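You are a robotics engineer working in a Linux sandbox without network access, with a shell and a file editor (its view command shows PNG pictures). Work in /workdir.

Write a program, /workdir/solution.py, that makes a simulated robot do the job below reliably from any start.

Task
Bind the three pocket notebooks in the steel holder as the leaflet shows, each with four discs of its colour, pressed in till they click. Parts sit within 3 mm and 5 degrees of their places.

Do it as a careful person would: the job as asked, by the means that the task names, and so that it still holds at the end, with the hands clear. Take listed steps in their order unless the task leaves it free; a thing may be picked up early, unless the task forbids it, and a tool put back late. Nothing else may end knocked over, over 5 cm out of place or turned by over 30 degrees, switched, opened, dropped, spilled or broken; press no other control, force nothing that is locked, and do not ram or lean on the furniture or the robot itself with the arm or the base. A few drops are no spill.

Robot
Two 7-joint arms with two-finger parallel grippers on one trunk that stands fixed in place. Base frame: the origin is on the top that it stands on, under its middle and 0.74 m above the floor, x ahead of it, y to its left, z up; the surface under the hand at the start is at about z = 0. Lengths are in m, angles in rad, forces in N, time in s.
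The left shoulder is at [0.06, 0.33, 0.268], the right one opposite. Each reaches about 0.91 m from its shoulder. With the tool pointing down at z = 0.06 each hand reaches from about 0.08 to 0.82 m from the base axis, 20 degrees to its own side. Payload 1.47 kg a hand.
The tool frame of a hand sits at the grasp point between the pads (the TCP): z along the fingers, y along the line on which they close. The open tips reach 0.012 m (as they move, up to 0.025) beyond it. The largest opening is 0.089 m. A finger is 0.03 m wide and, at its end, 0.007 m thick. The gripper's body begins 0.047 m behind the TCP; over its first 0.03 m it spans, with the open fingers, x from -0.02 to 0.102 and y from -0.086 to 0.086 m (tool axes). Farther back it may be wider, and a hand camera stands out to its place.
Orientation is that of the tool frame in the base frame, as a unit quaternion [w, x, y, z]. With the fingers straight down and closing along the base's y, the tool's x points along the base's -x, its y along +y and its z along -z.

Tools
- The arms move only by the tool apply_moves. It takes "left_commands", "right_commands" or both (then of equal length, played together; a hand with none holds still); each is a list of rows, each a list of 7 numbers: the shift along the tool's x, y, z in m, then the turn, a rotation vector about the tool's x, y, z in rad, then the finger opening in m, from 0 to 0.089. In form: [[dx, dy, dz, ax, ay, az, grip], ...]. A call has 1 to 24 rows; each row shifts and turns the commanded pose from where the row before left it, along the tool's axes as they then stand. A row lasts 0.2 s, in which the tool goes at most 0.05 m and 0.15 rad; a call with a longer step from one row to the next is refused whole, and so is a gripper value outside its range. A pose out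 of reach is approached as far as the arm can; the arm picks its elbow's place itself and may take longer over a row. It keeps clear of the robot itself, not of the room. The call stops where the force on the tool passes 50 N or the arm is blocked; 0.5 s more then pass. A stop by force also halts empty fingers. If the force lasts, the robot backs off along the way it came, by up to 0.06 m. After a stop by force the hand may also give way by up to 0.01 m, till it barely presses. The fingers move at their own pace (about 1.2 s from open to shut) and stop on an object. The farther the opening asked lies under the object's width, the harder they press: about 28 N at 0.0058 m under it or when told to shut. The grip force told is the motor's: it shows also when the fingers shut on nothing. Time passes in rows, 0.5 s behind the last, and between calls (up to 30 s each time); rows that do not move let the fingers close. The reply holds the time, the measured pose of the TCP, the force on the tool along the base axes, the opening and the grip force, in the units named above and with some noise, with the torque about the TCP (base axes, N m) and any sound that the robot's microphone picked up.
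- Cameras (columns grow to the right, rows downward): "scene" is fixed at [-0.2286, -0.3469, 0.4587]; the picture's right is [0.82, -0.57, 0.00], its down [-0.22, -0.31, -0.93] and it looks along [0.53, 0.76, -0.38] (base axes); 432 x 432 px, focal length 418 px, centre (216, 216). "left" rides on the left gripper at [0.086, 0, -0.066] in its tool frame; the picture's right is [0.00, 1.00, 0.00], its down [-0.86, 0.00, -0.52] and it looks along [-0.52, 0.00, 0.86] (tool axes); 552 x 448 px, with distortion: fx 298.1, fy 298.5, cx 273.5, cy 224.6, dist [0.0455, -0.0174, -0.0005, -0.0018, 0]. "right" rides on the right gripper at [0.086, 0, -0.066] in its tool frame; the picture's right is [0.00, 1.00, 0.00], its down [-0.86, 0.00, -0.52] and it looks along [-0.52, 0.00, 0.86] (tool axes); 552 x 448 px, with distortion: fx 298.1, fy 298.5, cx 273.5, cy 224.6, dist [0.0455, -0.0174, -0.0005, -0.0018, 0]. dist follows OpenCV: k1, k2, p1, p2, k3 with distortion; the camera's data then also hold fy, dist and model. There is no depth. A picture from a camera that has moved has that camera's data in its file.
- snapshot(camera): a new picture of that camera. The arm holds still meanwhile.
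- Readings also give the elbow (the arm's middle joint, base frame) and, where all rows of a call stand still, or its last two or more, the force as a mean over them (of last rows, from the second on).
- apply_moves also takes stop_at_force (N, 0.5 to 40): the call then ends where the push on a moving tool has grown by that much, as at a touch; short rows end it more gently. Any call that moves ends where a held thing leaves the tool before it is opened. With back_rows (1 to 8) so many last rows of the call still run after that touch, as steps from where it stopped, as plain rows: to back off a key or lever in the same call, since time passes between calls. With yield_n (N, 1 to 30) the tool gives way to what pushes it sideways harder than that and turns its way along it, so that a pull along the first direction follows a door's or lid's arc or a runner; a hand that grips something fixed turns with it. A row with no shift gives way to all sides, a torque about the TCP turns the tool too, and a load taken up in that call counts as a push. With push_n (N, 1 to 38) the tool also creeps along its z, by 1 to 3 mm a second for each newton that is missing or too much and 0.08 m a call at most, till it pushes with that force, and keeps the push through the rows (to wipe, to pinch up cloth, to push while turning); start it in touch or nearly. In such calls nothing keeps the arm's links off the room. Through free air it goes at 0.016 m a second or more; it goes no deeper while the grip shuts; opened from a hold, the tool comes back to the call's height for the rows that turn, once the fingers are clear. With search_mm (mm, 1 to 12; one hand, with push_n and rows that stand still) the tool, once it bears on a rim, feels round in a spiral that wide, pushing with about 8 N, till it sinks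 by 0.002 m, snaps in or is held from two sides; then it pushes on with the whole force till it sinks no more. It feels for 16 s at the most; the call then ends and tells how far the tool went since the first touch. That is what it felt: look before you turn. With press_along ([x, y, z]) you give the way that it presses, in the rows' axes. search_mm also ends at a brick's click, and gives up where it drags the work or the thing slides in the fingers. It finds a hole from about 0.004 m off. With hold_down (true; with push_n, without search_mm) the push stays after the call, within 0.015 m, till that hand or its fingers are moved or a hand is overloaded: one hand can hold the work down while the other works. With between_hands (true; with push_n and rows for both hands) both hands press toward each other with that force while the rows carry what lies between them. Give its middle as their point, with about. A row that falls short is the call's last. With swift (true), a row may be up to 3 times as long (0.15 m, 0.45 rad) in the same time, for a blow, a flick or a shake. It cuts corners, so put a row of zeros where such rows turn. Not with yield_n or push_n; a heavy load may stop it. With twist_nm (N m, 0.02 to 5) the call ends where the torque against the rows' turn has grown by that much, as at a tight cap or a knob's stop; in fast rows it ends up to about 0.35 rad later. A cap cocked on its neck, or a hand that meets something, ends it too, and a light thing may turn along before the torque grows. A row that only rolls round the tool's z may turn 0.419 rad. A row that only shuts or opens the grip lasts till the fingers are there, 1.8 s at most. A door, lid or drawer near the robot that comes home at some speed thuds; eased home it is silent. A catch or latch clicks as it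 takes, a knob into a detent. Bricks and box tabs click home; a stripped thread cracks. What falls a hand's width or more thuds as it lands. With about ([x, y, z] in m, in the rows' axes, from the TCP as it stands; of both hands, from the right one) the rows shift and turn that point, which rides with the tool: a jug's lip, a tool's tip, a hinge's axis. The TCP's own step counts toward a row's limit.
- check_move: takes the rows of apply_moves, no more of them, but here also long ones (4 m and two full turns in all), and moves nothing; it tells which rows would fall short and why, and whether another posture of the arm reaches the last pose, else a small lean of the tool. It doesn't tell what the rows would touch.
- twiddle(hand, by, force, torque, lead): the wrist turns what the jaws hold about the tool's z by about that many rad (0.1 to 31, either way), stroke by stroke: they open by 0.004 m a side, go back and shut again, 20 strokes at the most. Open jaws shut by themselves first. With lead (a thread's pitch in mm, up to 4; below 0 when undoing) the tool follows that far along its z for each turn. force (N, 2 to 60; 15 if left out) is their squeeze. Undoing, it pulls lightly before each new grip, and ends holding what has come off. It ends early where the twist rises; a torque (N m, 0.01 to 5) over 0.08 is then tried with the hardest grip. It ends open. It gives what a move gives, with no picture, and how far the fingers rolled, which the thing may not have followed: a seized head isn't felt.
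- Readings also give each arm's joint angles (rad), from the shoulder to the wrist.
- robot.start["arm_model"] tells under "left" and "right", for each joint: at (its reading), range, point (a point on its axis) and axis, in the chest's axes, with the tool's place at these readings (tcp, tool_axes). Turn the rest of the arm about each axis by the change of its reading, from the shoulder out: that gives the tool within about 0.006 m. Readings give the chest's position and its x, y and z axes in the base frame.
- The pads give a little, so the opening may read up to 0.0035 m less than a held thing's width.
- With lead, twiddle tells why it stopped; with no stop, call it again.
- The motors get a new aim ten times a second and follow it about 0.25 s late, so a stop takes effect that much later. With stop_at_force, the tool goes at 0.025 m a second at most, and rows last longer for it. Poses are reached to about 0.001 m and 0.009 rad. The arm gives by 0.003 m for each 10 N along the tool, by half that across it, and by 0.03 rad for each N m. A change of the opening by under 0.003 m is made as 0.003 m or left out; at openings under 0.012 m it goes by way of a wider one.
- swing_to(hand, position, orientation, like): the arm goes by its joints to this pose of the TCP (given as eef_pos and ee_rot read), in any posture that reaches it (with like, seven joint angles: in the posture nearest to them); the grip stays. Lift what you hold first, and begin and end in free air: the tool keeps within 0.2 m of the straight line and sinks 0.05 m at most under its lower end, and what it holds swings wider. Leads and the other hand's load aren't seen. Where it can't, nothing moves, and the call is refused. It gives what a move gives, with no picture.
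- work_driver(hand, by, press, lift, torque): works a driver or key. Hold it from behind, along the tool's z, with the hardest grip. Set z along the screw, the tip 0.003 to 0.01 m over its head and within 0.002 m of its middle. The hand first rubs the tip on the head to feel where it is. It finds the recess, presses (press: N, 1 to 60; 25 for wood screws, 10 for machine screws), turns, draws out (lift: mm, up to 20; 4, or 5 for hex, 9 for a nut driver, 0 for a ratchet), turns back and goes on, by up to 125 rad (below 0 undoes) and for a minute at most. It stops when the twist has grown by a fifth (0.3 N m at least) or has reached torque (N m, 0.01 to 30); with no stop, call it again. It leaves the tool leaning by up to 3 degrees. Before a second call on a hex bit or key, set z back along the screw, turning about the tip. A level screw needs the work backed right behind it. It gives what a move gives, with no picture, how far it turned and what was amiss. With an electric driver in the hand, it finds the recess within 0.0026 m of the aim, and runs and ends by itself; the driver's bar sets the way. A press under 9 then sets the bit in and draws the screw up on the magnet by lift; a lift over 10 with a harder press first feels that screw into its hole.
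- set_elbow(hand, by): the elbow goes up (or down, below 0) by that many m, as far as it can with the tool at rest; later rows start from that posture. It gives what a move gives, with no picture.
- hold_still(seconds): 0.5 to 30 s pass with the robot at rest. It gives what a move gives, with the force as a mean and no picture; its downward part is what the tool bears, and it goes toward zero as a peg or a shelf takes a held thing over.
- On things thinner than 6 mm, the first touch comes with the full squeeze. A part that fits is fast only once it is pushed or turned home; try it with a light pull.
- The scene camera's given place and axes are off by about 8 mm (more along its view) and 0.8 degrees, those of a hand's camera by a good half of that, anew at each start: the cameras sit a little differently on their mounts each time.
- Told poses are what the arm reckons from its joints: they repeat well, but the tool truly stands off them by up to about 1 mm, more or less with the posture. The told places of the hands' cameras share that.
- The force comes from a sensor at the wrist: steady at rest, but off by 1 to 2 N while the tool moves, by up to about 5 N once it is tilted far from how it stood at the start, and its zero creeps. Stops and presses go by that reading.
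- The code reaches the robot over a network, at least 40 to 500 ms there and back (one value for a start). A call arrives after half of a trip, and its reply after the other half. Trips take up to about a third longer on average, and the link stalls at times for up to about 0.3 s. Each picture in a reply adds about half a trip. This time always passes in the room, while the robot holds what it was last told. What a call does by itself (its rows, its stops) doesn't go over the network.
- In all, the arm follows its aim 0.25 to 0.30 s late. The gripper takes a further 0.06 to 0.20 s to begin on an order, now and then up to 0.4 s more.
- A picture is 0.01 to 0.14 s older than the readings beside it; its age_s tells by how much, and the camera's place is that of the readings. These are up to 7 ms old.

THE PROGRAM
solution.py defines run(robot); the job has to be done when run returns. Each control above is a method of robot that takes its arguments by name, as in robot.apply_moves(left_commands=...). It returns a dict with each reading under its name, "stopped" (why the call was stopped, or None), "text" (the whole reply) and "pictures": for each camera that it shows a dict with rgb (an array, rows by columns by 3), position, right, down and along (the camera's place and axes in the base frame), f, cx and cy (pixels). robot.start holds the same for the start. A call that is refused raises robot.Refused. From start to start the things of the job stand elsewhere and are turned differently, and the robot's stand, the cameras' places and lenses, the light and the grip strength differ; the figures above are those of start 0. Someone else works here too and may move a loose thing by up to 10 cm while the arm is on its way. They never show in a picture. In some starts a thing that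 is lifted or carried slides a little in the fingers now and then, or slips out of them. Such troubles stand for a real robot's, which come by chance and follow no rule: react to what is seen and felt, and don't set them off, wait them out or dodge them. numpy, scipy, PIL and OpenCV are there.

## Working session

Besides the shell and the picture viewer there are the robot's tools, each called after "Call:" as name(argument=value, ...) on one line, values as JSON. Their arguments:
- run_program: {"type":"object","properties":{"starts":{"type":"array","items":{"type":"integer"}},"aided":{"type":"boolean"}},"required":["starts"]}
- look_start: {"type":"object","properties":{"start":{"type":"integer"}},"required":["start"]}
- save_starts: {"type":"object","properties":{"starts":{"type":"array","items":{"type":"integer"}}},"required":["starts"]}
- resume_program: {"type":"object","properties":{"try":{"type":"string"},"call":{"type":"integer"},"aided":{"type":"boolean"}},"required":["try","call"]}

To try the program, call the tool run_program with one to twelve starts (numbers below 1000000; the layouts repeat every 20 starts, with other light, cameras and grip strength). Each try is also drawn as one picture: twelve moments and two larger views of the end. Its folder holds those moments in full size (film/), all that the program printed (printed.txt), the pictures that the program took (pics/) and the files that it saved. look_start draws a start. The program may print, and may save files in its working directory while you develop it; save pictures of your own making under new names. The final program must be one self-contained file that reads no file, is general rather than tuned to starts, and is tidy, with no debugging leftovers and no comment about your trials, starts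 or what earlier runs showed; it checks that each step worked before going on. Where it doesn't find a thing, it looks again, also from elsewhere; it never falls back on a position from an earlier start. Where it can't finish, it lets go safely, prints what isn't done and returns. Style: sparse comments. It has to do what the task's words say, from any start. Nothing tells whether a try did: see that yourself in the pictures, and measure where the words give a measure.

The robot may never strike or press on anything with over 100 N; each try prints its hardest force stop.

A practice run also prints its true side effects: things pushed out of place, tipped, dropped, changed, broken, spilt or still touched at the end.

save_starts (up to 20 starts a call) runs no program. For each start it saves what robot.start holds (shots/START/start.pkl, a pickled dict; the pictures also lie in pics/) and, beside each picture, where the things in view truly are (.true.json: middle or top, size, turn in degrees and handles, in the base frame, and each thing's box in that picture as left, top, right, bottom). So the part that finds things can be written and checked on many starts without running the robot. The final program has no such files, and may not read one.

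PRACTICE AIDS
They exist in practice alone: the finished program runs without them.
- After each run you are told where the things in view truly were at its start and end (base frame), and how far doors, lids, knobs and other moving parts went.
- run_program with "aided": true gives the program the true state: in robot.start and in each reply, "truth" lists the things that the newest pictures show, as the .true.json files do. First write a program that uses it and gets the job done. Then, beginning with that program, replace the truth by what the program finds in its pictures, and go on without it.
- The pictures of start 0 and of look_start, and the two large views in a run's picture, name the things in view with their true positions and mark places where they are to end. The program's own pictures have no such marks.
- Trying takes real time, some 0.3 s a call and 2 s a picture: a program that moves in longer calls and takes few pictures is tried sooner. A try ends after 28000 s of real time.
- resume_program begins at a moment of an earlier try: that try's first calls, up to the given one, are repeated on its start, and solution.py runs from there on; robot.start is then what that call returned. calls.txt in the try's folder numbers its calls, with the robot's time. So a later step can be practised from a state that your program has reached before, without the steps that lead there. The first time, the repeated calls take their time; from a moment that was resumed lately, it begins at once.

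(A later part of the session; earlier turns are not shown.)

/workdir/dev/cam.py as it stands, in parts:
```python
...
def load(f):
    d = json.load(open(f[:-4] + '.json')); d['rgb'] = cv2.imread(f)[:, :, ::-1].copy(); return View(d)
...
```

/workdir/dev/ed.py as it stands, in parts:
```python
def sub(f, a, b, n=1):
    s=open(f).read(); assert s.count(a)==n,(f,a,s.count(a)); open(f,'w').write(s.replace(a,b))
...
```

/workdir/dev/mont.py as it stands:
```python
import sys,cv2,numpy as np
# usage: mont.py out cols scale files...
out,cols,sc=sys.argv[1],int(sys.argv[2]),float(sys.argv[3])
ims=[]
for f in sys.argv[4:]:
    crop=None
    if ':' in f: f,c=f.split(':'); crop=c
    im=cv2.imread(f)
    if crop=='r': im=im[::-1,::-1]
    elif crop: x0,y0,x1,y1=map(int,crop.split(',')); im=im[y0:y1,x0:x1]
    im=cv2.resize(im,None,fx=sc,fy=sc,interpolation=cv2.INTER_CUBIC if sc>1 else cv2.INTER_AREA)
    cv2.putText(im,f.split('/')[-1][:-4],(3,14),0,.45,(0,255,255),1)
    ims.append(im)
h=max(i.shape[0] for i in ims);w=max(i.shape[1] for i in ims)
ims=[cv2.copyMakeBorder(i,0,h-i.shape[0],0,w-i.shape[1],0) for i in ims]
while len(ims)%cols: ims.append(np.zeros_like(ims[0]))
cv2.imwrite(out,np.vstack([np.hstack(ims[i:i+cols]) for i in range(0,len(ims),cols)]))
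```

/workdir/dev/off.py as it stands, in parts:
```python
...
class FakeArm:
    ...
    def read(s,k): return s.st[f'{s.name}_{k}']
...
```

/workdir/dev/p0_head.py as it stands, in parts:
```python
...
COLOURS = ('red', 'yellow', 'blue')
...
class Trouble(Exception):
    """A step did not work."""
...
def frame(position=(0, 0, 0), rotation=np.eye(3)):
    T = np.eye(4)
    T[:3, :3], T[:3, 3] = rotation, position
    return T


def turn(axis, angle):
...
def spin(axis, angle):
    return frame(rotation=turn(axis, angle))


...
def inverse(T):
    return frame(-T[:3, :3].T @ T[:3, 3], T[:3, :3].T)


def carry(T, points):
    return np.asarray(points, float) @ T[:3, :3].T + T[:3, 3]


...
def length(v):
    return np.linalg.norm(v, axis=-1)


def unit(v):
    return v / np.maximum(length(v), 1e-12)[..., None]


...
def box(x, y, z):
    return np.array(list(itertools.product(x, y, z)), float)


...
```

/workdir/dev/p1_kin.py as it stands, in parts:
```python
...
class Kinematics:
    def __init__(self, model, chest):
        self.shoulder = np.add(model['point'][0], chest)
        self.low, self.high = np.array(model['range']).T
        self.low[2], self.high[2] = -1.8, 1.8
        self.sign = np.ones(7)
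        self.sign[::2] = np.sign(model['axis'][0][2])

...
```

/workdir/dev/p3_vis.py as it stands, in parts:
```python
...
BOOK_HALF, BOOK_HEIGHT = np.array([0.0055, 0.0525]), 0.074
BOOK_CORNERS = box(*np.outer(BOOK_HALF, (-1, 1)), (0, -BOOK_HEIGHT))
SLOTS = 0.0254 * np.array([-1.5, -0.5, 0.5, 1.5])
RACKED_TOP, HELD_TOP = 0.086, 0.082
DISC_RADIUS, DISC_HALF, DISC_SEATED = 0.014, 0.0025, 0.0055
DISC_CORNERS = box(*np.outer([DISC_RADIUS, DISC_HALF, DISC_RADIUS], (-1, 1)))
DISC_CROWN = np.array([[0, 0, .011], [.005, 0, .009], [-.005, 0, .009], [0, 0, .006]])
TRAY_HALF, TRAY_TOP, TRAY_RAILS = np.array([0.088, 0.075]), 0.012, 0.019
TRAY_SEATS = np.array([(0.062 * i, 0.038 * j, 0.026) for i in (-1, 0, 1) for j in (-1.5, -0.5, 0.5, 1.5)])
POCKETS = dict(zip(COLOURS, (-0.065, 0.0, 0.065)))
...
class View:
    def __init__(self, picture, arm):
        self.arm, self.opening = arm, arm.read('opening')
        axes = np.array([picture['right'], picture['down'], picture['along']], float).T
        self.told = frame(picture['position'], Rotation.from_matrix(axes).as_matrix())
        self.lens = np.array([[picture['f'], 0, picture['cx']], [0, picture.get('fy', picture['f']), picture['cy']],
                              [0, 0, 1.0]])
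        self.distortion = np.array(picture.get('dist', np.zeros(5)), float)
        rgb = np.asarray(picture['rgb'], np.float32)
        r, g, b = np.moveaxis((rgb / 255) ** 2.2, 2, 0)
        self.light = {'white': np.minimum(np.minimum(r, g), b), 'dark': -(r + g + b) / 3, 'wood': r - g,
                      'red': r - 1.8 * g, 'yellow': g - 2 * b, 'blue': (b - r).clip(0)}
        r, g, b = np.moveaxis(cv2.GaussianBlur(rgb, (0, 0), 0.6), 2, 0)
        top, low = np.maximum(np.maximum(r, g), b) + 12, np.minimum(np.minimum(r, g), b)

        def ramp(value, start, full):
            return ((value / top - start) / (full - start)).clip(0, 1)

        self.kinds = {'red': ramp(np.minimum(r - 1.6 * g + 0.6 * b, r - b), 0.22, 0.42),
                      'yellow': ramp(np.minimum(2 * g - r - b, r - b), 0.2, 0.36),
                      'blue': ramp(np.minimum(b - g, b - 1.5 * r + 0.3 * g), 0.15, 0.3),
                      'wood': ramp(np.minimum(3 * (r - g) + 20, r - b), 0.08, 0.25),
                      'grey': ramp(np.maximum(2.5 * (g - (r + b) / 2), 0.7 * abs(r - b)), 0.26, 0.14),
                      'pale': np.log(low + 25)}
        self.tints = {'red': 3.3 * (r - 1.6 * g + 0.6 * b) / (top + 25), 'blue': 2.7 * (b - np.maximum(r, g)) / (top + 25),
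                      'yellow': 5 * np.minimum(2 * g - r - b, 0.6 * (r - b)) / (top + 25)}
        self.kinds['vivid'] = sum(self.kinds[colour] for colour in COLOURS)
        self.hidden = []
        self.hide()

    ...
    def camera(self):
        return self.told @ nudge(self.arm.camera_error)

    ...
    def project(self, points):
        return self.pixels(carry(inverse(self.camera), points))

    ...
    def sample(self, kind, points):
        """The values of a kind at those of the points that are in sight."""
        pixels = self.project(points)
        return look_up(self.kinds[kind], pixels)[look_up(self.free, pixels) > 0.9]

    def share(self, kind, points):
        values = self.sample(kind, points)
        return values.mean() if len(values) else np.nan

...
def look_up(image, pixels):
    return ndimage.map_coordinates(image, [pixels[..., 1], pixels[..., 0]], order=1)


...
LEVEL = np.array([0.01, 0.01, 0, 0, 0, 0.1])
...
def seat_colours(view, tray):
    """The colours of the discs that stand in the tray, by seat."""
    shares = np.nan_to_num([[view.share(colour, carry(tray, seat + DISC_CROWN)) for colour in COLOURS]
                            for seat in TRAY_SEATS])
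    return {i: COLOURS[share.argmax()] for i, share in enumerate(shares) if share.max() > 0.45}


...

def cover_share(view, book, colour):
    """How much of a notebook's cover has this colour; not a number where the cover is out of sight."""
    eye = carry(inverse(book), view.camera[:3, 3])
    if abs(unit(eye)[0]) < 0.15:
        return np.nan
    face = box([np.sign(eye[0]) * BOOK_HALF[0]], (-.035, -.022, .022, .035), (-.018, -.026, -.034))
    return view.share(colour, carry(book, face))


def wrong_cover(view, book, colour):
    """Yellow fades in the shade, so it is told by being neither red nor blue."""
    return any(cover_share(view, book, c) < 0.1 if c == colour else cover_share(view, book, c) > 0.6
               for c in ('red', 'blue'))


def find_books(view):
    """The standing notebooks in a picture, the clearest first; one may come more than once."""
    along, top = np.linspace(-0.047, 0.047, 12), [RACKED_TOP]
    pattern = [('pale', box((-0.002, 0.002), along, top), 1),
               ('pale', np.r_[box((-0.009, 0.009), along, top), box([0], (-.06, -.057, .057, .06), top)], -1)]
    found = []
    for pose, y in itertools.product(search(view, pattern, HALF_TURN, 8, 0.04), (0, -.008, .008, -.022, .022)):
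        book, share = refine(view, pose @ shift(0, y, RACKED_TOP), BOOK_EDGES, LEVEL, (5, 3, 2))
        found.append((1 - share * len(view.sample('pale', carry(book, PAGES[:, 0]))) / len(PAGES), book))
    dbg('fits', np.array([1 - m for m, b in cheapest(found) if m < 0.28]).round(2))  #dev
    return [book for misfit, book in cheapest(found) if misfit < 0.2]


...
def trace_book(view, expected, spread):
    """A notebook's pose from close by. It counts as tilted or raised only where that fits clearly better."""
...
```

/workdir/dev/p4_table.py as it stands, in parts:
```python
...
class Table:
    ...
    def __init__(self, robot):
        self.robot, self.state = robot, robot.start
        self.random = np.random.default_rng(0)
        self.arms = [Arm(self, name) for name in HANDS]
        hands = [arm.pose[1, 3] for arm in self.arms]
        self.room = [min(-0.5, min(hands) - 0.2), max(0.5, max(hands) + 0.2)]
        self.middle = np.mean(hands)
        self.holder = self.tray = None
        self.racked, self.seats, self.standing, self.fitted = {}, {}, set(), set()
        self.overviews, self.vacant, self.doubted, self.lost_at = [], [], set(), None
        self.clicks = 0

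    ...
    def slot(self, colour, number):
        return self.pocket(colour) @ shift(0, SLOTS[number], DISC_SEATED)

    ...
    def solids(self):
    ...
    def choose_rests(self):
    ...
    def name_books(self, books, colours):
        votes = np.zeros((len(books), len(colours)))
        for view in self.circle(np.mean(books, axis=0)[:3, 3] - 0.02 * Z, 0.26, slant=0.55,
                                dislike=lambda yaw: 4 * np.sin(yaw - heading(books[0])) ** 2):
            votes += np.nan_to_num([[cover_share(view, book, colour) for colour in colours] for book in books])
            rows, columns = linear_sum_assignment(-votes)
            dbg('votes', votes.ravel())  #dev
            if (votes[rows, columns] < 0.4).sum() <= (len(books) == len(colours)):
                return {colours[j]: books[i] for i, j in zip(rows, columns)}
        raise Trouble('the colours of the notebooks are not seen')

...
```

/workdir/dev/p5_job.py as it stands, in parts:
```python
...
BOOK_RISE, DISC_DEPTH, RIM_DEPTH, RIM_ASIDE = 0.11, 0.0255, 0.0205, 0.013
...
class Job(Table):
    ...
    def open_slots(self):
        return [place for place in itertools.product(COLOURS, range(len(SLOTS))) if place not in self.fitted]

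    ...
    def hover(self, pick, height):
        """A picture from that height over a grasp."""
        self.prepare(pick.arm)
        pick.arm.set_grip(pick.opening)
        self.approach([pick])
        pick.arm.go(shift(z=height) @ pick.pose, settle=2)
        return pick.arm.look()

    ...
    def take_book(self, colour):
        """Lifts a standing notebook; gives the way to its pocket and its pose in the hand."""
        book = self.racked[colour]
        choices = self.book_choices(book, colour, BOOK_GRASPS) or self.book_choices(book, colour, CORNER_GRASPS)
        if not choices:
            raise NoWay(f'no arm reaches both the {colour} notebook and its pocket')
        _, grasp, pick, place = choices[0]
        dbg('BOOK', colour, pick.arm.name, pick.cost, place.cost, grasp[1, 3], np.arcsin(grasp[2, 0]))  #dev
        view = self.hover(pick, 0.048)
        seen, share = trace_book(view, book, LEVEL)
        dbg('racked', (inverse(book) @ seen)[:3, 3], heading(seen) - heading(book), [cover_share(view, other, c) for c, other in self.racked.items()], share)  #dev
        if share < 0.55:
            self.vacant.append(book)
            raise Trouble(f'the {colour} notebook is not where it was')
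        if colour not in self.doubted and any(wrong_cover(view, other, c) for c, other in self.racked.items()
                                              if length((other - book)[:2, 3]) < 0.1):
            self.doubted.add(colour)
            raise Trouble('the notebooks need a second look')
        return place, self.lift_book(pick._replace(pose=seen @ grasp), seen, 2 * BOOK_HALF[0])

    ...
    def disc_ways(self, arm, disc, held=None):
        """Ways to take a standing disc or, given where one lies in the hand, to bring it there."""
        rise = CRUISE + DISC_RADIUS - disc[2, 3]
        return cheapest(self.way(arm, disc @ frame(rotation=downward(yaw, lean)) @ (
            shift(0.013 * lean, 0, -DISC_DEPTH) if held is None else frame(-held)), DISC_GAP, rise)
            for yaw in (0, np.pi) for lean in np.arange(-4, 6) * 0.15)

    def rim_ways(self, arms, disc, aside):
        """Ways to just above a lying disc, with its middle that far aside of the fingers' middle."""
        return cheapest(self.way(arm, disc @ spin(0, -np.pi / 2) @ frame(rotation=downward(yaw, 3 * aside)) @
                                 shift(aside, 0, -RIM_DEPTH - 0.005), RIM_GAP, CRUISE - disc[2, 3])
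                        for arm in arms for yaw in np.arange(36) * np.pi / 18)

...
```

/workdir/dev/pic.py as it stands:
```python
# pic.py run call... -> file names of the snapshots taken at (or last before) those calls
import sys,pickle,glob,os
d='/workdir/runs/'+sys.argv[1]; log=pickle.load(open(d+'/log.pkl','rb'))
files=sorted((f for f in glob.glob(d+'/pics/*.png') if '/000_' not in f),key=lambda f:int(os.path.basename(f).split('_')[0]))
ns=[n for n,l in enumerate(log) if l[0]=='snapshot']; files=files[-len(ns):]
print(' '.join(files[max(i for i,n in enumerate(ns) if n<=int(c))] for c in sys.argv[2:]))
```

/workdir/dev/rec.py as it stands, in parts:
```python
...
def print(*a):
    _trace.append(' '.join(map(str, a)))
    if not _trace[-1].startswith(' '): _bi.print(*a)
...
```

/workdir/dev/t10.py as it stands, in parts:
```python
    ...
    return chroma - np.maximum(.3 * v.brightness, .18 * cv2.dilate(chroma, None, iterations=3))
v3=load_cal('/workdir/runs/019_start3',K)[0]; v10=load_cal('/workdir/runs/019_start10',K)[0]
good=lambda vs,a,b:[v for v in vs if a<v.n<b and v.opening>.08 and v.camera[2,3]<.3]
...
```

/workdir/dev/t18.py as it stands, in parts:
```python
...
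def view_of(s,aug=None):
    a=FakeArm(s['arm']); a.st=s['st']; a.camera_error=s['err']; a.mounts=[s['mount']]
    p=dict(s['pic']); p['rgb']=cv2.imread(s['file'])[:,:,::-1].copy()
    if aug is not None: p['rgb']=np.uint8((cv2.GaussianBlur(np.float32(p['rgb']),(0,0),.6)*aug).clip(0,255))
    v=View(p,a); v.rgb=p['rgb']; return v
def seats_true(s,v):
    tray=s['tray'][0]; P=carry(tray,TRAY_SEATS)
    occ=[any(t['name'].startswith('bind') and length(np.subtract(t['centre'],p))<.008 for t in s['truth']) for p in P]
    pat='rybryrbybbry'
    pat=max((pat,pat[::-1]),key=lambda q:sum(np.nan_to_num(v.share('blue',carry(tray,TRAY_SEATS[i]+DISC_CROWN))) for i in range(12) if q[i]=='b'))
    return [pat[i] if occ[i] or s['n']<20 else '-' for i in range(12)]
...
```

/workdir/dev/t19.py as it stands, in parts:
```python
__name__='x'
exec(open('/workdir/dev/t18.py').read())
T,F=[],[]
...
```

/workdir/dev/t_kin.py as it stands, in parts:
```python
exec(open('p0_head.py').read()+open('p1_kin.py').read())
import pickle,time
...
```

View /workdir/tmp/m.png

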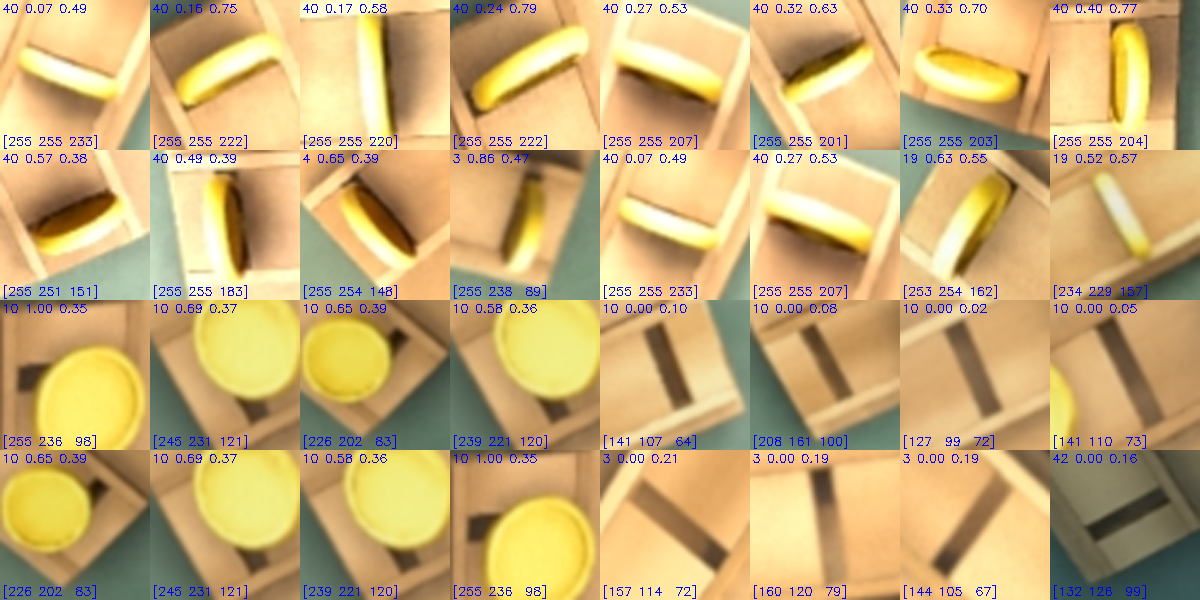

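```bash
cd /workdir/dev; cat > t20.py <<'EOF'
__name__='x'
exec(open('/workdir/dev/t18.py').read())
def arc(r,a,n): t=np.linspace(-a,a,n); return r*np.c_[np.sin(t),0*t,np.cos(t)]
ARCS=[DISC_CROWN,arc(.0115,1.1,7),arc(.0115,1.4,9),arc(.0105,1.3,9),arc(.012,1.2,9)]
for aug in (None,[1.15,1.12,1.05],[.95,1.02,1.12]):
  R={}
  for s in S:
    if s['kind']=='tray' and s['tray'][1]>.78 and s['run']!='019_start10':
        v=view_of(s,aug); tray=s['tray'][0]
        for i,t in enumerate(seats_true(s,v)):
            P=tray@frame(TRAY_SEATS[i])
            if len(v.sample('red',carry(P,ARCS[2])))<9: continue
            for c in COLOURS: R.setdefault((c,c[0]==t),[]).append([v.share(c,carry(P,a)) for a in ARCS])
  print(aug)
  for k in sorted(R):
    a=np.sort(np.array(R[k]),axis=0); print(k,len(a),*(a[:3] if k[1] else a[-3:]).round(2))
H={}
for s in S:
    if s['kind'] in('racked','votes'):
        v=view_of(s)
        for c,t in s['books'].items():
            if not any(length(np.subtract(t['centre'],u['centre']))<.004 for u in s['truth'] if 'centre' in u): continue
            book=frame([*t['centre'][:2],RACKED_TOP],turn(2,np.radians(t['yaw']+90)))
            eye=carry(inverse(book),v.camera[:3,3])
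            if abs(unit(eye)[0])<.15 or (s['kind']=='racked' and abs(eye[0])>.1): continue
            face = box([np.sign(eye[0]) * BOOK_HALF[0]], (-.035, -.022, .022, .035), (-.018, -.026, -.034))
            px=v.project(carry(book,face)); ok=look_up(v.free,px)>.9
            if not ok.any(): continue
            bl=cv2.GaussianBlur(np.float32(v.rgb),(0,0),.6)
            rgb=np.median([look_up(bl[...,k],px[ok]) for k in range(3)],axis=1)
            h=np.degrees(np.arctan2(np.sqrt(3)*(rgb[1]-rgb[2]),2*rgb[0]-rgb[1]-rgb[2]))
            H.setdefault((s['kind'],c),[]).append([h,np.ptp(rgb)/rgb.max(),cover_share(v,book,c)])
for k in sorted(H):
    a=np.sort(np.array(H[k]),axis=0); print(k,len(a),*a[[0,1,len(a)//2,-2,-1]].T.round(2))
EOF
python3 t20.py
```

```text
None
('blue', False) 416 [0. 0. 0. 0. 0.] [0. 0. 0. 0. 0.] [0. 0. 0. 0. 0.]
('blue', True) 169 [0.68 0.58 0.57 0.61 0.58] [0.7  0.63 0.57 0.64 0.6 ] [0.7  0.64 0.62 0.64 0.62]
('red', False) 454 [0. 0. 0. 0. 0.] [0. 0. 0. 0. 0.] [0. 0. 0. 0. 0.]
('red', True) 131 [0.6  0.7  0.72 0.65 0.74] [0.71 0.72 0.73 0.71 0.75] [0.72 0.73 0.78 0.72 0.75]
('yellow', False) 446 [0. 0. 0. 0. 0.] [0. 0. 0. 0. 0.] [0. 0. 0. 0. 0.]
('yellow', True) 139 [0.07 0.32 0.35 0.31 0.33] [0.16 0.34 0.36 0.35 0.34] [0.17 0.36 0.37 0.36 0.36]
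[1.15, 1.12, 1.05]
('blue', False) 416 [0. 0. 0. 0. 0.] [0. 0. 0. 0. 0.] [0. 0. 0. 0. 0.]
('blue', True) 169 [0.45 0.48 0.48 0.51 0.5 ] [0.48 0.54 0.48 0.53 0.51] [0.52 0.54 0.48 0.53 0.51]
('red', False) 454 [0. 0. 0. 0. 0.] [0. 0. 0. 0. 0.] [0. 0. 0. 0. 0.]
('red', True) 131 [0.48 0.61 0.62 0.6  0.64] [0.56 0.63 0.67 0.61 0.65] [0.62 0.68 0.71 0.63 0.67]
('yellow', False) 446 [0.27 0.28 0.22 0.23 0.27] [0.37 0.28 0.23 0.23 0.28] [0.7  0.59 0.54 0.53 0.55]
('yellow', True) 139 [0.03 0.3  0.34 0.29 0.33] [0.13 0.32 0.36 0.33 0.34] [0.14 0.34 0.37 0.34 0.36]
[0.95, 1.02, 1.12]
('blue', False) 416 [0. 0. 0. 0. 0.] [0. 0. 0. 0. 0.] [0. 0. 0. 0. 0.]
('blue', True) 169 [0.66 0.67 0.68 0.69 0.64] [0.7  0.72 0.69 0.72 0.68] [0.7  0.74 0.7  0.72 0.69]
('red', False) 454 [0. 0. 0. 0. 0.] [0. 0. 0. 0. 0.] [0. 0. 0. 0. 0.]
('red', True) 131 [0.52 0.68 0.69 0.64 0.67] [0.65 0.69 0.69 0.65 0.69] [0.68 0.71 0.73 0.68 0.69]
('yellow', False) 446 [0. 0. 0. 0. 0.] [0.   0.   0.   0.01 0.01] [0.01 0.01 0.01 0.02 0.02]
('yellow', True) 139 [0.   0.23 0.27 0.2  0.25] [0.01 0.27 0.31 0.26 0.29] [0.02 0.28 0.32 0.28 0.3 ]
('racked', 'blue') 38 [-143.33 -141.46 -134.85 -100.92  -92.97] [0.18 0.19 0.45 0.63 0.64] [0.   0.   0.77 1.   1.  ]
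('racked', 'yellow') 38 [34.63 36.77 45.3  52.5  60.72] [0.63 0.68 0.77 0.84 0.87] [0.   0.   0.78 1.   1.  ]
('votes', 'blue') 38 [-141.43 -141.04 -137.16 -132.18 -131.09] [0.41 0.42 0.6  0.68 0.68] [0.64 0.65 1.   1.   1.  ]
('votes', 'red') 38 [ 4.26  4.58  7.07 10.66 11.4 ] [0.68 0.73 0.79 0.84 0.84] [0.93 0.99 1.   1.   1.  ]
('votes', 'yellow') 38 [40.07 42.82 49.48 57.6  71.21] [0.6  0.63 0.75 0.83 0.87] [0.25 0.63 1.   1.   1.  ]
```

```bash
cd /workdir/dev; cat t9.py; python3 -c "
import pickle;L=pickle.load(open('layouts.pkl','rb'))
for k in L: print(k,L[k]) if isinstance(L,dict) else print(k)" | head -24 | cut -c1-260; python3 mont.py ../tmp/m.png 3 0.8 $(python3 pic.py 027_start41 378 380 382 384) $(python3 pic.py 027_start42 376 496)
```

```text
exec(open('/workdir/dev/off.py').read())
vs,arms,log,holder=load_cal('/workdir/runs/018_start10')
T={'y1':('yellow',[0.34,0.145,0.003]),'b1':('blue',[0.423,-0.026,0.003]),'b2':('blue',[0.412,0.145,0.003]),'r1':('red',[0.348,0.007,0.022]),'r2':('red',[0.375,0.099,0.022]),
   'rs':('red',[0.252,0.066,0.026]),'buf':('red',[0.347,-0.11,0.02]),'nut':('yellow',[0.407,-0.11,0.017])}
sel=[v for v in vs if 82<v.n<256 and v.opening>.08 and v.camera[2,3]<.3]
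rows=[]
for k,(c,p) in T.items():
    p=np.array(p); ok=[]; row=[]
    for v in sel:
        if length(v.camera[:3,3]-p)>.33: continue
        m=[x for x in patches(v,c,.028) if length(x[0]-p)<.025]
        u=v.project(p).round().astype(int)
        if m: ok.append((v,m[0]))
        if 25<u[0]<525 and 25<u[1]<420 and len(row)<8 and v.free[u[1],u[0]]:
            s=np.s_[u[1]-25:u[1]+25,u[0]-25:u[0]+25]
            row+=[v.rgb[s][:,:,::-1],np.uint8(255*(v.chroma[c]/np.maximum(v.brightness,cv2.dilate(v.chroma[c],None,iterations=2))/.6).clip(0,1)[s])[...,None].repeat(3,2)]
    rows.append(np.hstack(row+[np.zeros((50,50,3),np.uint8)]*(8-len(row))))
    out=[]
    for i in range(len(ok)-2):
        P,sh=fit_patches(np.concatenate([m[1] for _,m in ok[i:i+3]]),ok[i][1][0],disc_reach,.0007)
        out.append('dz%.0f t%.0f s%.2f'%((P[2,3]-p[2])*1e3,np.degrees(np.arccos(P[2,2])),sh))
    print(k,len(ok),' | '.join(out[:9]))
cv2.imwrite('/workdir/tmp/m.png',cv2.resize(np.vstack(rows),None,fx=2.5,fy=2.5))
0 {'holder': array([0.23944024, 0.3301231 ]), 'books': [([0.279, 0.591], -68.0), ([0.219, 0.567], -68.0), ([0.159, 0.543], -68.0)], 'tray': [], 'leaflet': [([0.518, 0.412], -89.0)]}
1 {'holder': array([0.33229062, 0.37101074]), 'books': [([0.335, 0.575], -62.0), ([0.393, 0.606], -62.0), ([0.278, 0.545], -62.0)], 'tray': [], 'leaflet': []}
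2 {'holder': array([0.33420925, 0.32393588]), 'books': [([0.271, 0.533], -72.0), ([0.333, 0.553], -72.0), ([0.209, 0.513], -72.0)], 'tray': [], 'leaflet': [([0.606, 0.257], -106.0)]}
3 {'holder': array([0.28373411, 0.07395712]), 'books': [([0.333, 0.293], -81.0), ([0.397, 0.303], -81.0), ([0.269, 0.282], -81.0)], 'tray': [], 'leaflet': [([0.577, 0.016], -94.0)]}
4 {'holder': array([ 0.2870465, -0.0279969]), 'books': [([0.306, 0.195], -83.0), ([0.371, 0.203], -83.0), ([0.242, 0.188], -83.0)], 'tray': [], 'leaflet': [([0.543, -0.15], -79.0)]}
5 {'holder': array([0.28773673, 0.0752764 ]), 'books': [([0.295, 0.265], -74.0), ([0.357, 0.283], -74.0), ([0.232, 0.247], -74.0)], 'tray': [], 'leaflet': []}
6 {'holder': None, 'books': [([0.322, 0.265], -84.0), ([0.387, 0.272], -84.0), ([0.258, 0.259], -84.0)], 'tray': [], 'leaflet': [([0.571, 0.125], -89.0)]}
7 {'holder': array([0.34148206, 0.33119018]), 'books': [([0.368, 0.549], -83.0), ([0.432, 0.557], -83.0), ([0.303, 0.541], -83.0)], 'tray': [], 'leaflet': [([0.577, 0.213], -84.0)]}
8 {'holder': array([0.33495035, 0.26757086]), 'books': [([0.333, 0.469], -103.0), ([0.396, 0.455], -103.0), ([0.269, 0.484], -103.0)], 'tray': [([0.287, 0.053], -83.0)], 'leaflet': []}
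9 {'holder': array([0.28761748, 0.36683927]), 'books': [([0.165, 0.58], -86.0), ([0.229, 0.584], -86.0), ([0.1, 0.576], -86.0)], 'tray': [], 'leaflet': [([0.55, 0.282], -95.0), ([0.616, -0.275], -90.0)]}
10 {'holder': array([0.34181735, 0.27788089]), 'books': [([0.365, 0.471], -65.0), ([0.424, 0.498], -65.0), ([0.306, 0.443], -65.0)], 'tray': [], 'leaflet': [([0.626, 0.327], -83.0)]}
11 {'holder': array([0.33489732, 0.31973293]), 'books': [([0.32, 0.543], -120.0), ([0.376, 0.511], -120.0), ([0.264, 0.576], -120.0)], 'tray': [], 'leaflet': [([0.569, 0.362], -97.0)]}
12 {'holder': array([0.28854308, 0.27859432]), 'books': [([0.216, 0.457], -81.0), ([0.281, 0.467], -81.0), ([0.152, 0.447], -81.0)], 'tray': [], 'leaflet': [([0.566, 0.351], -94.0)]}
13 {'holder': array([0.34160954, 0.32452742]), 'books': [([0.32, 0.541], -72.0), ([0.382, 0.561], -72.0), ([0.258, 0.522], -72.0)], 'tray': [], 'leaflet': [([0.604, 0.457], -83.0)]}
14 {'holder': array([0.28584646, 0.32698118]), 'books': [([0.302, 0.514], -102.0), ([0.366, 0.5], -102.0), ([0.239, 0.528], -102.0)], 'tray': [], 'leaflet': [([0.537, 0.208], -94.0)]}
15 {'holder': array([0.28746419, 0.07506123]), 'books': [([0.29, 0.246], -87.0), ([0.354, 0.249], -87.0), ([0.225, 0.243], -87.0)], 'tray': [], 'leaflet': [([0.581, 0.146], -100.0)]}
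16 {'holder': array([0.33106134, 0.27739928]), 'books': [([0.323, 0.52], -72.0), ([0.199, 0.48], -72.0), ([0.261, 0.5], -72.0)], 'tray': [([0.325, 0.044], -76.0)], 'leaflet': [([0.584, 0.31], -103.0)]}
17 {'holder': None, 'books': [([0.165, 0.132], -63.0), ([0.223, 0.161], -63.0), ([0.107, 0.102], -63.0)], 'tray': [], 'leaflet': [([0.532, 0.039], -94.0)]}
18 {'holder': None, 'books': [([0.237, 0.292], -115.0), ([0.296, 0.265], -115.0), ([0.178, 0.32], -115.0)], 'tray': [], 'leaflet': [([0.555, -0.022], -75.0)]}
19 {'holder': array([0.28760146, 0.32627095]), 'books': [([0.19, 0.482], -64.0), ([0.248, 0.511], -64.0), ([0.131, 0.453], -64.0)], 'tray': [], 'leaflet': [([0.556, 0.261], -77.0)]}
```

View /workdir/tmp/m.png

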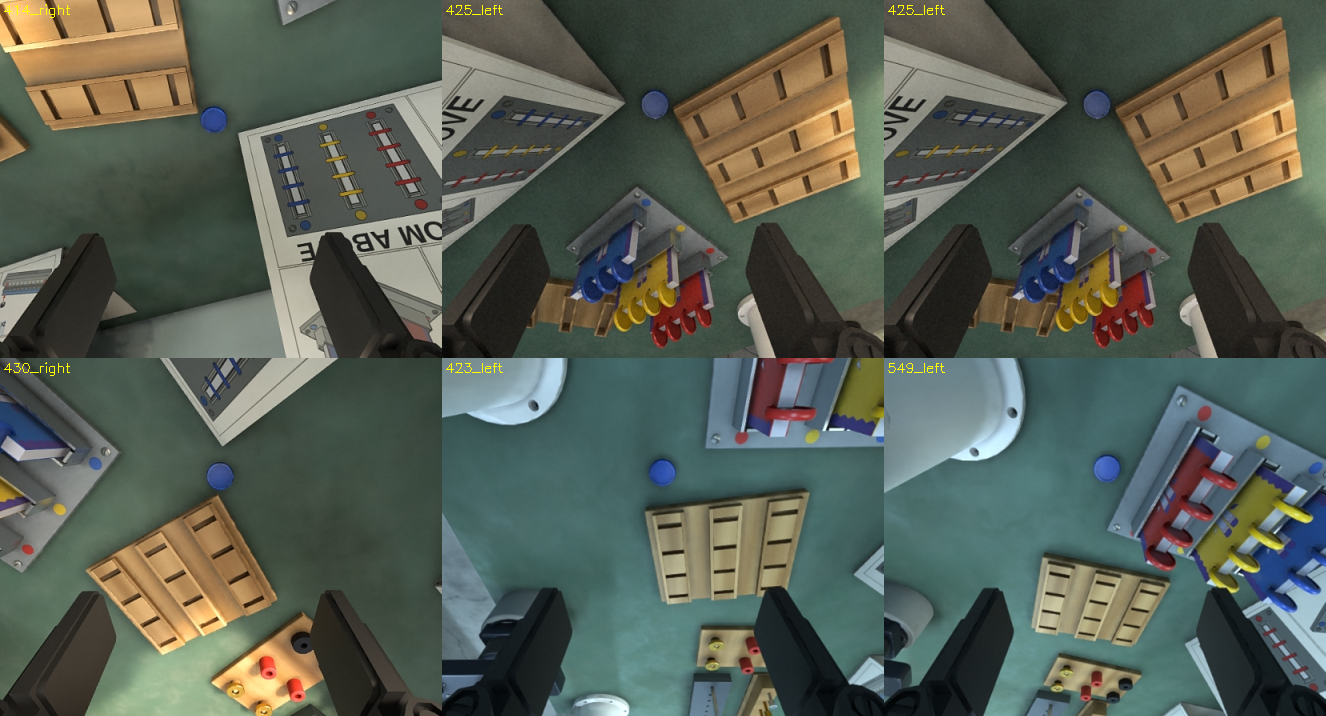

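```bash
cd /workdir/dev; cat > t21.py <<'EOF'
import re,glob,numpy as np
for d in sorted(glob.glob('/workdir/runs/0[12][0-9]*')):
    if d<'/workdir/runs/018': continue
    try: Q=np.array([eval(m) for m in re.findall(r' q (\[.*?\]) dq',open(d+'/trace.txt').read())])
    except FileNotFoundError: continue
    print(d[-12:],abs(Q).max(0), Q[:,5].min(), open(d+'/trace.txt').read().count('REFUSED'))
EOF
python3 t21.py
cat > t22.py <<'EOF'
exec(open('/workdir/dev/off.py').read())
def dbg(*a): pass
class FR: pass
def job_of(d):
    log=pickle.load(open(d+'/log.pkl','rb')); r=FR(); r.start=log[0][2]; job=Job(r)
    t=open(d+'/trace.txt').read()
    l=[l for l in t.split('\n') if l.startswith('    calibrated')][-1]; b=re.findall(r'\[(.*?)\]',l)
    job.holder=frame(np.array(b[1].split(),float),turn(2,float(l.split()[-1])))
    tr=next(x for n,k,r in log if isinstance(r,dict) for x in r.get('truth') or () if x['name']=='disc rack')
    job.tray=frame([*tr['centre'][:2],0],turn(2,np.radians(tr['yaw']+90)))
    job.choose_rests(); job.standing=set(COLOURS); job.fitted=set(job.open_slots()[:11])
    return job
def free(job,p):
    return all(length((abs(carry(into,p))-half).clip(0))>.0135 for into,half in job.solids()[1:]) and min(length(p[:2]-a.kin.shoulder[:2]) for a in job.arms)>.08
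if __name__=='__main__':
  for d in sys.argv[1:]:
    job=job_of('/workdir/runs/'+d); slot=job.slot('blue',3); print(d,job.holder[:2,3],job.tray[:2,3])
    givers = [arm for arm in job.arms if job.disc_ways(arm.other, slot, DISC_DEPTH * Z)]
    for x in np.arange(job.holder[0,3]+.17,.06,-.03):
        s='%.2f '%x
        for y in job.holder[1,3]+np.arange(.15,-.42,-.03):
            p=np.array([x,y,.0025])
            if not free(job,p): s+=' #'; continue
            disc=frame(p)@spin(0,np.pi/2)
            w=job.rim_ways(givers,disc,RIM_ASIDE)
            s+=' .' if w and w[0].cost<1.5 else ' :' if w else ' o' if any(job.rim_ways(job.arms,disc,a) for a in (0,.01,-.01)) else ' X'
        print(s)
EOF
time python3 t22.py 027_start41 027_start42 027_start37
```

```text
/018_start10 [1.41 1.36 0.46 3.01 2.77 1.72 2.73] -0.92 6
/019_start10 [1.36 1.11 0.41 2.98 1.03 1.72 2.71] 0.72 0
/019_start11 [1.36 1.16 0.45 2.96 0.29 1.61 2.76] 0.71 0
/019_start19 [1.36 1.22 0.52 3.   0.37 1.61 2.75] 0.8 0
s/019_start3 [1.24 1.22 0.58 2.96 0.55 1.82 2.69] 0.7 0
s/019_start4 [1.22 0.83 0.24 2.88 0.27 1.52 2.78] 0.78 0
s/019_start6 [1.32 1.15 0.36 2.86 0.38 1.69 2.72] 0.71 0
/020_start20 [1.36 1.05 0.17 2.91 0.86 1.61 2.67] 1.18 0
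/020_start21 [1.35 1.09 0.46 2.99 0.21 1.61 2.74] 0.26 0
/020_start22 [1.36 1.16 0.33 2.98 0.29 1.61 2.57] 0.71 0
/020_start25 [1.23 1.17 0.35 2.84 0.3  1.68 2.7 ] 0.71 0
/020_start27 [1.36 1.16 0.32 2.96 0.28 1.61 2.71] 0.71 0
/020_start28 [1.36 1.12 0.21 2.96 0.19 1.62 2.72] 0.71 0
/020_start29 [1.36 1.07 0.42 2.96 0.42 1.61 2.73] 0.8 0
/020_start33 [1.36 1.15 0.32 2.98 0.29 1.61 2.72] 0.71 0
/020_start34 [1.36 1.39 0.31 2.99 0.31 1.61 2.73] 0.79 0
/020_start35 [1.17 1.26 0.27 2.88 0.57 1.68 2.72] 0.47 0
/020_start36 [1.36 0.97 0.82 2.96 0.43 1.61 2.75] 0.71 0
/020_start38 [1.4  1.01 0.44 2.88 0.77 1.68 2.68] 0.71 0
/021_start16 [1.35 1.2  0.36 2.98 0.41 1.74 2.7 ] 0.84 0
/022_start14 [0.97 1.2  0.21 2.99 0.74 1.86 2.62] 0.92 0
/023_start15 [1.14 1.36 0.34 2.91 0.25 1.83 2.67] 0.7 0
/024_start16 [1.35 1.4  0.28 2.98 1.92 1.73 2.45] 0.44 0
/025_start14 [1.36 1.2  0.46 2.99 0.31 1.86 2.7 ] 0.92 0
/026_start15 [1.15 1.25 0.35 2.88 0.24 1.83 2.59] 0.7 3
/027_start20 [1.36 1.05 0.59 2.92 0.86 1.66 2.77] 0.87 0
/027_start23 [1.3  1.15 0.3  2.84 0.32 1.68 2.68] 0.71 0
/027_start24 [1.23 1.23 0.27 2.88 0.19 1.55 2.72] 0.79 0
/027_start26 [1.33 1.15 0.36 2.86 0.39 1.68 2.68] 0.71 0
/027_start30 [1.35 1.07 0.82 2.98 0.44 1.62 2.74] 0.71 0
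/027_start31 [1.36 1.16 0.91 2.96 0.51 1.61 2.75] 0.71 0
/027_start32 [1.41 1.39 0.51 2.97 0.92 1.65 2.72] 0.81 0
/027_start37 [1.16 1.14 0.45 2.88 0.24 1.6  2.72] 0.87 0
/027_start39 [1.36 1.21 0.69 2.99 0.48 1.62 2.74] 0.79 0
/027_start40 [1.36 1.07 0.6  2.96 0.86 1.66 2.78] 0.74 0
/027_start41 [1.36 1.   0.35 2.96 0.27 1.62 2.71] 0.26 0
/027_start42 [1.43 1.36 1.49 3.01 2.68 2.04 2.58] -0.92 82
027_start41 [0.3364 0.3753] [0.359 0.152]
0.51  X X X X X X X X X X X X X X X X X X X
0.48  X X X X X X X X X X X # X X X X X X X
0.45  X X X X X X X X X . X # # # # X X X X
0.42  o o # # # # # # # . # # # # # # # . .
0.39  o o # # # # # # # . # # # # # # . . .
0.36  o o # # # # # # # o # # # # # # . . .
0.33  o o # # # # # # # o # # # # # # . . .
0.30  o o # # # # # # # # # # # # # . . . .
0.27  o o # # # # # # # . . # # # # . . . .
0.24  o o o # # # # # o . . . . . . . . . .
0.21  o o o o o X o o o o : . . . . . . . .
0.18  o o o o o o X X o o o o . . . . . . .
0.15  o o o o X X X X X X o o . . . . . . .
0.12  o o o X X # # # # X X o o . . . . . .
0.09  o o o X # # # # # # X o o . . . X X X
027_start42 [0.337  0.3256] [0.275 0.119]
0.51  X X X X X X X X X X X X X X X X X X X
0.48  X X X X X X X X X X X X X X X X X X X
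0.45  X X X X X X X X X X X X X X X X X X X
0.42  o o # # # # # # # . . . . . . . . . .
0.39  o o # # # # # # # . . . . : . . . . .
0.36  o o # # # # # # # # # # # # # . . . .
0.33  o o # # # # # # # # # # # # # . . . .
0.30  o o # # # # # # # # # # # # # . . . .
0.27  o o # # # # # # # # # # # # # . . . .
0.24  o o o # # # # # o . # # # # # # . . .
0.21  o o o o o X o o o . # # # # # # . . .
0.18  o o o o X X X o o o # # # # . . . . .
0.15  o o X X X X X X o o o . . . . . . . .
0.12  o o X # # # # X X o o . . . . . . . .
0.09  o X X # # # # # X o o . . . o X X X :
027_start37 [ 0.2859 -0.0237] [ 0.233 -0.269]
0.46  X X X X X X X X X X X X X X X X X X X
0.43  X X X X X X X X X X X X X X X X X X X
0.40  X X X X X X X X X X X X X X X X X X X
0.37  . . # # # # # # # . . . . . . . . . .
0.34  . . # # # # # # # . . . . o # # . . .
0.31  . . # # # # # # # . # # # # # # . . .
0.28  . . # # # # # # # . # # # # # # . . .
0.25  . . # # # # # # # . . # # # # # # : .
0.22  . . # # # # # # # . . # # # # # # : :
0.19  . . o # # # # # o . . # # # # # # : :
0.16  . . . o o X o o . . . # # # # # # X :
0.13  . . . . . . . . . . : # # X # # # X X
0.10  . . . X X X . . . . : : X # # # # # X
0.07  . . X X X X X . . . : : X # # # # # X
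real	3m33.120s
user	3m33.130s
sys	0m0.052s
```

```bash
cd /workdir/dev; cat ed.py; cp -r /workdir/dev /workdir/tmp/dev_bak_1400; cat > /tmp/e.py <<'EOF'
exec(open('/workdir/dev/ed.py').read())
sub('p1_kin.py',"        self.low[2], self.high[2] = -1.8, 1.8\n","        self.low[[2, 4]], self.high[[2, 4]] = (-1.8, -2.0), (1.8, 2.0)\n")
sub('p3_vis.py',"DISC_CROWN = np.array([[0, 0, .011], [.005, 0, .009], [-.005, 0, .009], [0, 0, .006]])","DISC_CROWN = turn(1, np.linspace(-1.4, 1.4, 9)) @ Z * (DISC_RADIUS - DISC_HALF)")
sub('p3_vis.py',"if share.max() > 0.45}","if share.max() > 0.22}")
sub('p3_vis.py',"""                      'pale': np.log(low + 25)}""","""                      'pale': np.log(low + 25), 'hue': np.arctan2(np.sqrt(3) * (g - b), 2 * r - g - b)}""")
s=open('p3_vis.py').read(); a=s.index('def cover_share'); b=s.index('def find_books')
open('p3_vis.py','w').write(s[:a]+'''def cover_colour(view, book):
    """The colour of a standing notebook's cover; None where that is not seen."""
    eye = carry(inverse(book), view.camera[:3, 3])
    face = box([np.sign(eye[0]) * BOOK_HALF[0]], (-.035, -.022, .022, .035), (-.018, -.026, -.034))
    hues = view.sample('hue', carry(book, face))
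    if abs(unit(eye)[0]) > 0.15 and len(hues) > 2:
        return next((colour for colour, (low, high) in HUES.items() if low < np.median(hues) < high), None)


'''+s[b:])
sub('p3_vis.py',"SLOTS = 0.0254","HUES = {'red': (-0.4, 0.42), 'yellow': (0.42, 1.45), 'blue': (-2.8, -1.3)}\nSLOTS = 0.0254")
sub('p3_vis.py',"DISC_HALF\n\n\n\ndef cover_reach","DISC_HALF\n\n\ndef cover_reach")
sub('p4_table.py',"votes += np.nan_to_num([[cover_share(view, book, colour) for colour in colours] for book in books])","votes += [[cover_colour(view, book) == colour for colour in colours] for book in books]")
sub('p4_table.py',"if (votes[rows, columns] < 0.4).sum()","if (votes[rows, columns] == 0).sum()")
sub('p4_table.py',"self.overviews, self.vacant, self.doubted, self.lost_at = [], [], set(), None","self.overviews, self.vacant, self.bare, self.lost_at = [], [], [], None")
sub('p5_job.py',"""        if colour not in self.doubted and any(wrong_cover(view, other, c) for c, other in self.racked.items()
                                              if length((other - book)[:2, 3]) < 0.1):
            self.doubted.add(colour)
            raise Trouble('the notebooks need a second look')
""","")
sub('p5_job.py',"""        view = self.hover(pick, 0.048)
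        seen, share = trace_book(view, book, LEVEL)""","""        seen, share = trace_book(self.hover(pick, 0.048), book, LEVEL)""")
sub('p5_job.py',"[cover_share(view, other, c) for c, other in self.racked.items()], share)","share)")
EOF
python3 /tmp/e.py
cat > t23.py <<'EOF'
# measured vs true leaflet foot
__name__='x'
exec(open('/workdir/dev/t18.py').read())
runs=sorted({s['run'] for s in S})
for r in runs:
    log=pickle.load(open('/workdir/runs/'+r+'/log.pkl','rb'))
    Ls={tuple(np.round(x['centre'],2)):x for n,k,rr in log if isinstance(rr,dict) for x in rr.get('truth') or () if x['name']=='leaflet'}
    ss=[s for s in S if s['run']==r and s['kind'] in ('tray','inspect','votes')]; H=ss[0]['holder']; vs=[view_of(s) for s in ss]
    if r==runs[0]: print(Ls)
    out=[]
    for y in H[1,3]+np.array([-.25,-.15,-.05,.05]):
        xs=H[0,3]+.11+np.arange(0,.2,.005); P=box(xs,y+np.linspace(-.08,.08,17),[0])
        bare=np.max([look_up(v.free*(1-v.kinds['grey']),v.project(P)) for v in vs],axis=0)
        m=xs[max(np.cumprod((bare.reshape(len(xs),-1)>.5).all(1)).sum()-1,0)]
        ins=np.zeros(len(P),bool)
        for L in Ls.values():
            q=carry(inverse(frame(L['centre'],turn(2,np.radians(L['yaw'])))),P); ins|=(abs(q[:,:2])<np.array(L['size'][:2])/2).all(1)
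        t=P[ins,0].min() if ins.any() else 9
        out.append('%3.0f/%4.0f'%((m-H[0,3])*1e3,min((t-H[0,3])*1e3,999))+('!' if m>t+.005 else ' '))
    print(r,*out)
EOF
python3 t23.py
```

```text
def sub(f, a, b, n=1):
    s=open(f).read(); assert s.count(a)==n,(f,a,s.count(a)); open(f,'w').write(s.replace(a,b))
def cut(f, a, b, new):
    s=open(f).read(); i=s.index(a); j=s.index(b,i); open(f,'w').write(s[:i]+new+s[j:])
{(np.float64(0.63), np.float64(0.33), np.float64(0.13)): {'name': 'leaflet', 'centre': [0.626, 0.327, 0.133], 'size': [0.42, 0.193, 0.265], 'yaw': -83.0, 'tilt': 0, 'foot_top_z': [0.0, 0.265]}}
019_start10 110/ 999  170/ 210  170/ 195  165/ 185 
019_start11 110/ 195  110/ 115  110/ 115  110/ 130 
019_start19 195/ 195  170/ 175  110/ 150  110/ 130 
019_start3 180/ 180  180/ 185  185/ 190  195/ 200 
019_start4 120/ 170  145/ 150  125/ 130  120/ 125 
019_start6 205/ 999  190/ 190  190/ 190  185/ 190 
020_start20 110/ 999  110/ 190  110/ 190  110/ 185 
020_start21 305/ 999  165/ 170  165/ 170  180/ 180 
020_start22 110/ 120  120/ 125  110/ 155  110/ 180 
020_start25 180/ 185  175/ 180  175/ 175  175/ 175 
020_start27 110/ 150  140/ 140  110/ 130  110/ 125 
020_start28 125/ 210  195/ 195  110/ 180  110/ 165 
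020_start29 110/ 150  155/ 155  165/ 165  170/ 175 
020_start33 120/ 999  175/ 195  125/ 185  110/ 170 
020_start34 115/ 140  120/ 145  150/ 155  140/ 160 
020_start35 285/ 999  165/ 170  165/ 170  180/ 185 
020_start36 160/ 205  115/ 110  115/ 115  135/ 135 
020_start38 110/ 190  165/ 165  110/ 135  110/ 125 
027_start20 280/ 999  185/ 190  110/ 190  110/ 185 
027_start23 180/ 180  185/ 185  190/ 190  200/ 200 
027_start24 165/ 170  130/ 150  115/ 130  115/ 125 
027_start26 280/ 999  190/ 190  190/ 190  185/ 190 
027_start30 220/ 999  205/ 210  195/ 195  180/ 185 
027_start31 130/ 200  110/ 115  110/ 115  110/ 130 
027_start32 255/ 999  170/ 170  110/ 170  110/ 175 
027_start37 165/ 999  135/ 140  135/ 140  145/ 145 
027_start39 200/ 195  175/ 175  115/ 150  115/ 135 
027_start40 110/ 999  110/ 190  185/ 190  185/ 185 
027_start41 305/ 999  165/ 170  165/ 170  110/ 185 
027_start42 120/ 120  125/ 125  155/ 155  230/ 180!
```

```bash
cd /workdir/dev; cat > /tmp/e.py <<'EOF'
exec(open('/workdir/dev/ed.py').read())
sub('p3_vis.py',"""                      'grey': ramp(""","""                      'green': ramp(g - (r + b) / 2, 0.05, 0.09),
                      'grey': ramp(""")
sub('t23.py',"v.free*(1-v.kinds['grey'])","v.free*v.kinds['green']")
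EOF
python3 /tmp/e.py; python3 t23.py | tail -30
```

```text
019_start10 165/ 999  170/ 210  170/ 195  165/ 185 
019_start11 110/ 195  110/ 115  110/ 115  110/ 130 
019_start19 195/ 195  170/ 175  110/ 150  110/ 130 
019_start3 180/ 180  180/ 185  190/ 190  195/ 200 
019_start4 165/ 170  145/ 150  125/ 130  110/ 125 
019_start6 205/ 999  190/ 190  190/ 190  185/ 190 
020_start20 110/ 999  110/ 190  110/ 190  110/ 185 
020_start21 110/ 999  110/ 170  165/ 170  180/ 180 
020_start22 110/ 120  120/ 125  110/ 155  110/ 180 
020_start25 180/ 185  180/ 180  175/ 175  175/ 175 
020_start27 110/ 150  140/ 140  110/ 130  110/ 125 
020_start28 125/ 210  195/ 195  110/ 180  110/ 165 
020_start29 110/ 150  155/ 155  110/ 165  110/ 175 
020_start33 120/ 999  175/ 195  125/ 185  110/ 170 
020_start34 110/ 140  110/ 145  150/ 155  140/ 160 
020_start35 110/ 999  110/ 170  165/ 170  180/ 185 
020_start36 160/ 205  115/ 110  110/ 115  110/ 135 
020_start38 110/ 190  165/ 165  110/ 135  110/ 125 
027_start20 110/ 999  110/ 190  110/ 190  110/ 185 
027_start23 180/ 180  185/ 185  190/ 190  200/ 200 
027_start24 165/ 170  145/ 150  110/ 130  110/ 125 
027_start26 280/ 999  190/ 190  190/ 190  185/ 190 
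027_start30 220/ 999  205/ 210  195/ 195  180/ 185 
027_start31 130/ 200  110/ 115  110/ 115  110/ 130 
027_start32 255/ 999  175/ 170  110/ 170  110/ 175 
027_start37 165/ 999  135/ 140  135/ 140  145/ 145 
027_start39 200/ 195  175/ 175  110/ 150  110/ 135 
027_start40 110/ 999  110/ 190  185/ 190  185/ 185 
027_start41 110/ 999  110/ 170  165/ 170  110/ 185 
027_start42 120/ 120  125/ 125  155/ 155  230/ 180!
```

```bash
cd /workdir/dev; cat > t24.py <<'EOF'
__name__='x'
exec(open('/workdir/dev/t18.py').read())
rows=[]
for r in ('027_start42','027_start41','020_start20','020_start35','020_start29'):
    ss=[s for s in S if s['run']==r and s['kind'] in ('tray','inspect','votes')]; H=ss[0]['holder']; ss=[ss[0]]+[s for s in ss if s['kind']!='tray'][:3]
    row=[]
    for s in ss:
        v=view_of(s); P=np.stack(np.meshgrid(H[0,3]+np.arange(.3,0,-.002),H[1,3]+np.arange(.2,-.36,-.002),[0],indexing='ij'),-1)[:,:,0]
        px=v.project(P); im=np.uint8(np.stack([look_up(v.rgb[...,k]*v.free,px) for k in (2,1,0)],-1)); g=look_up(v.free*v.kinds['green'],px)>.5
        c,_=cv2.findContours(np.uint8(g),cv2.RETR_LIST,cv2.CHAIN_APPROX_SIMPLE); im=np.ascontiguousarray(im); cv2.drawContours(im,c,-1,(255,0,255),1); row.append(im)
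    rows.append(np.hstack(row+[0*im]*(4-len(row))))
cv2.imwrite('/workdir/tmp/m.png',np.vstack(rows))
EOF
python3 t24.py
```

```text
(no output)
```

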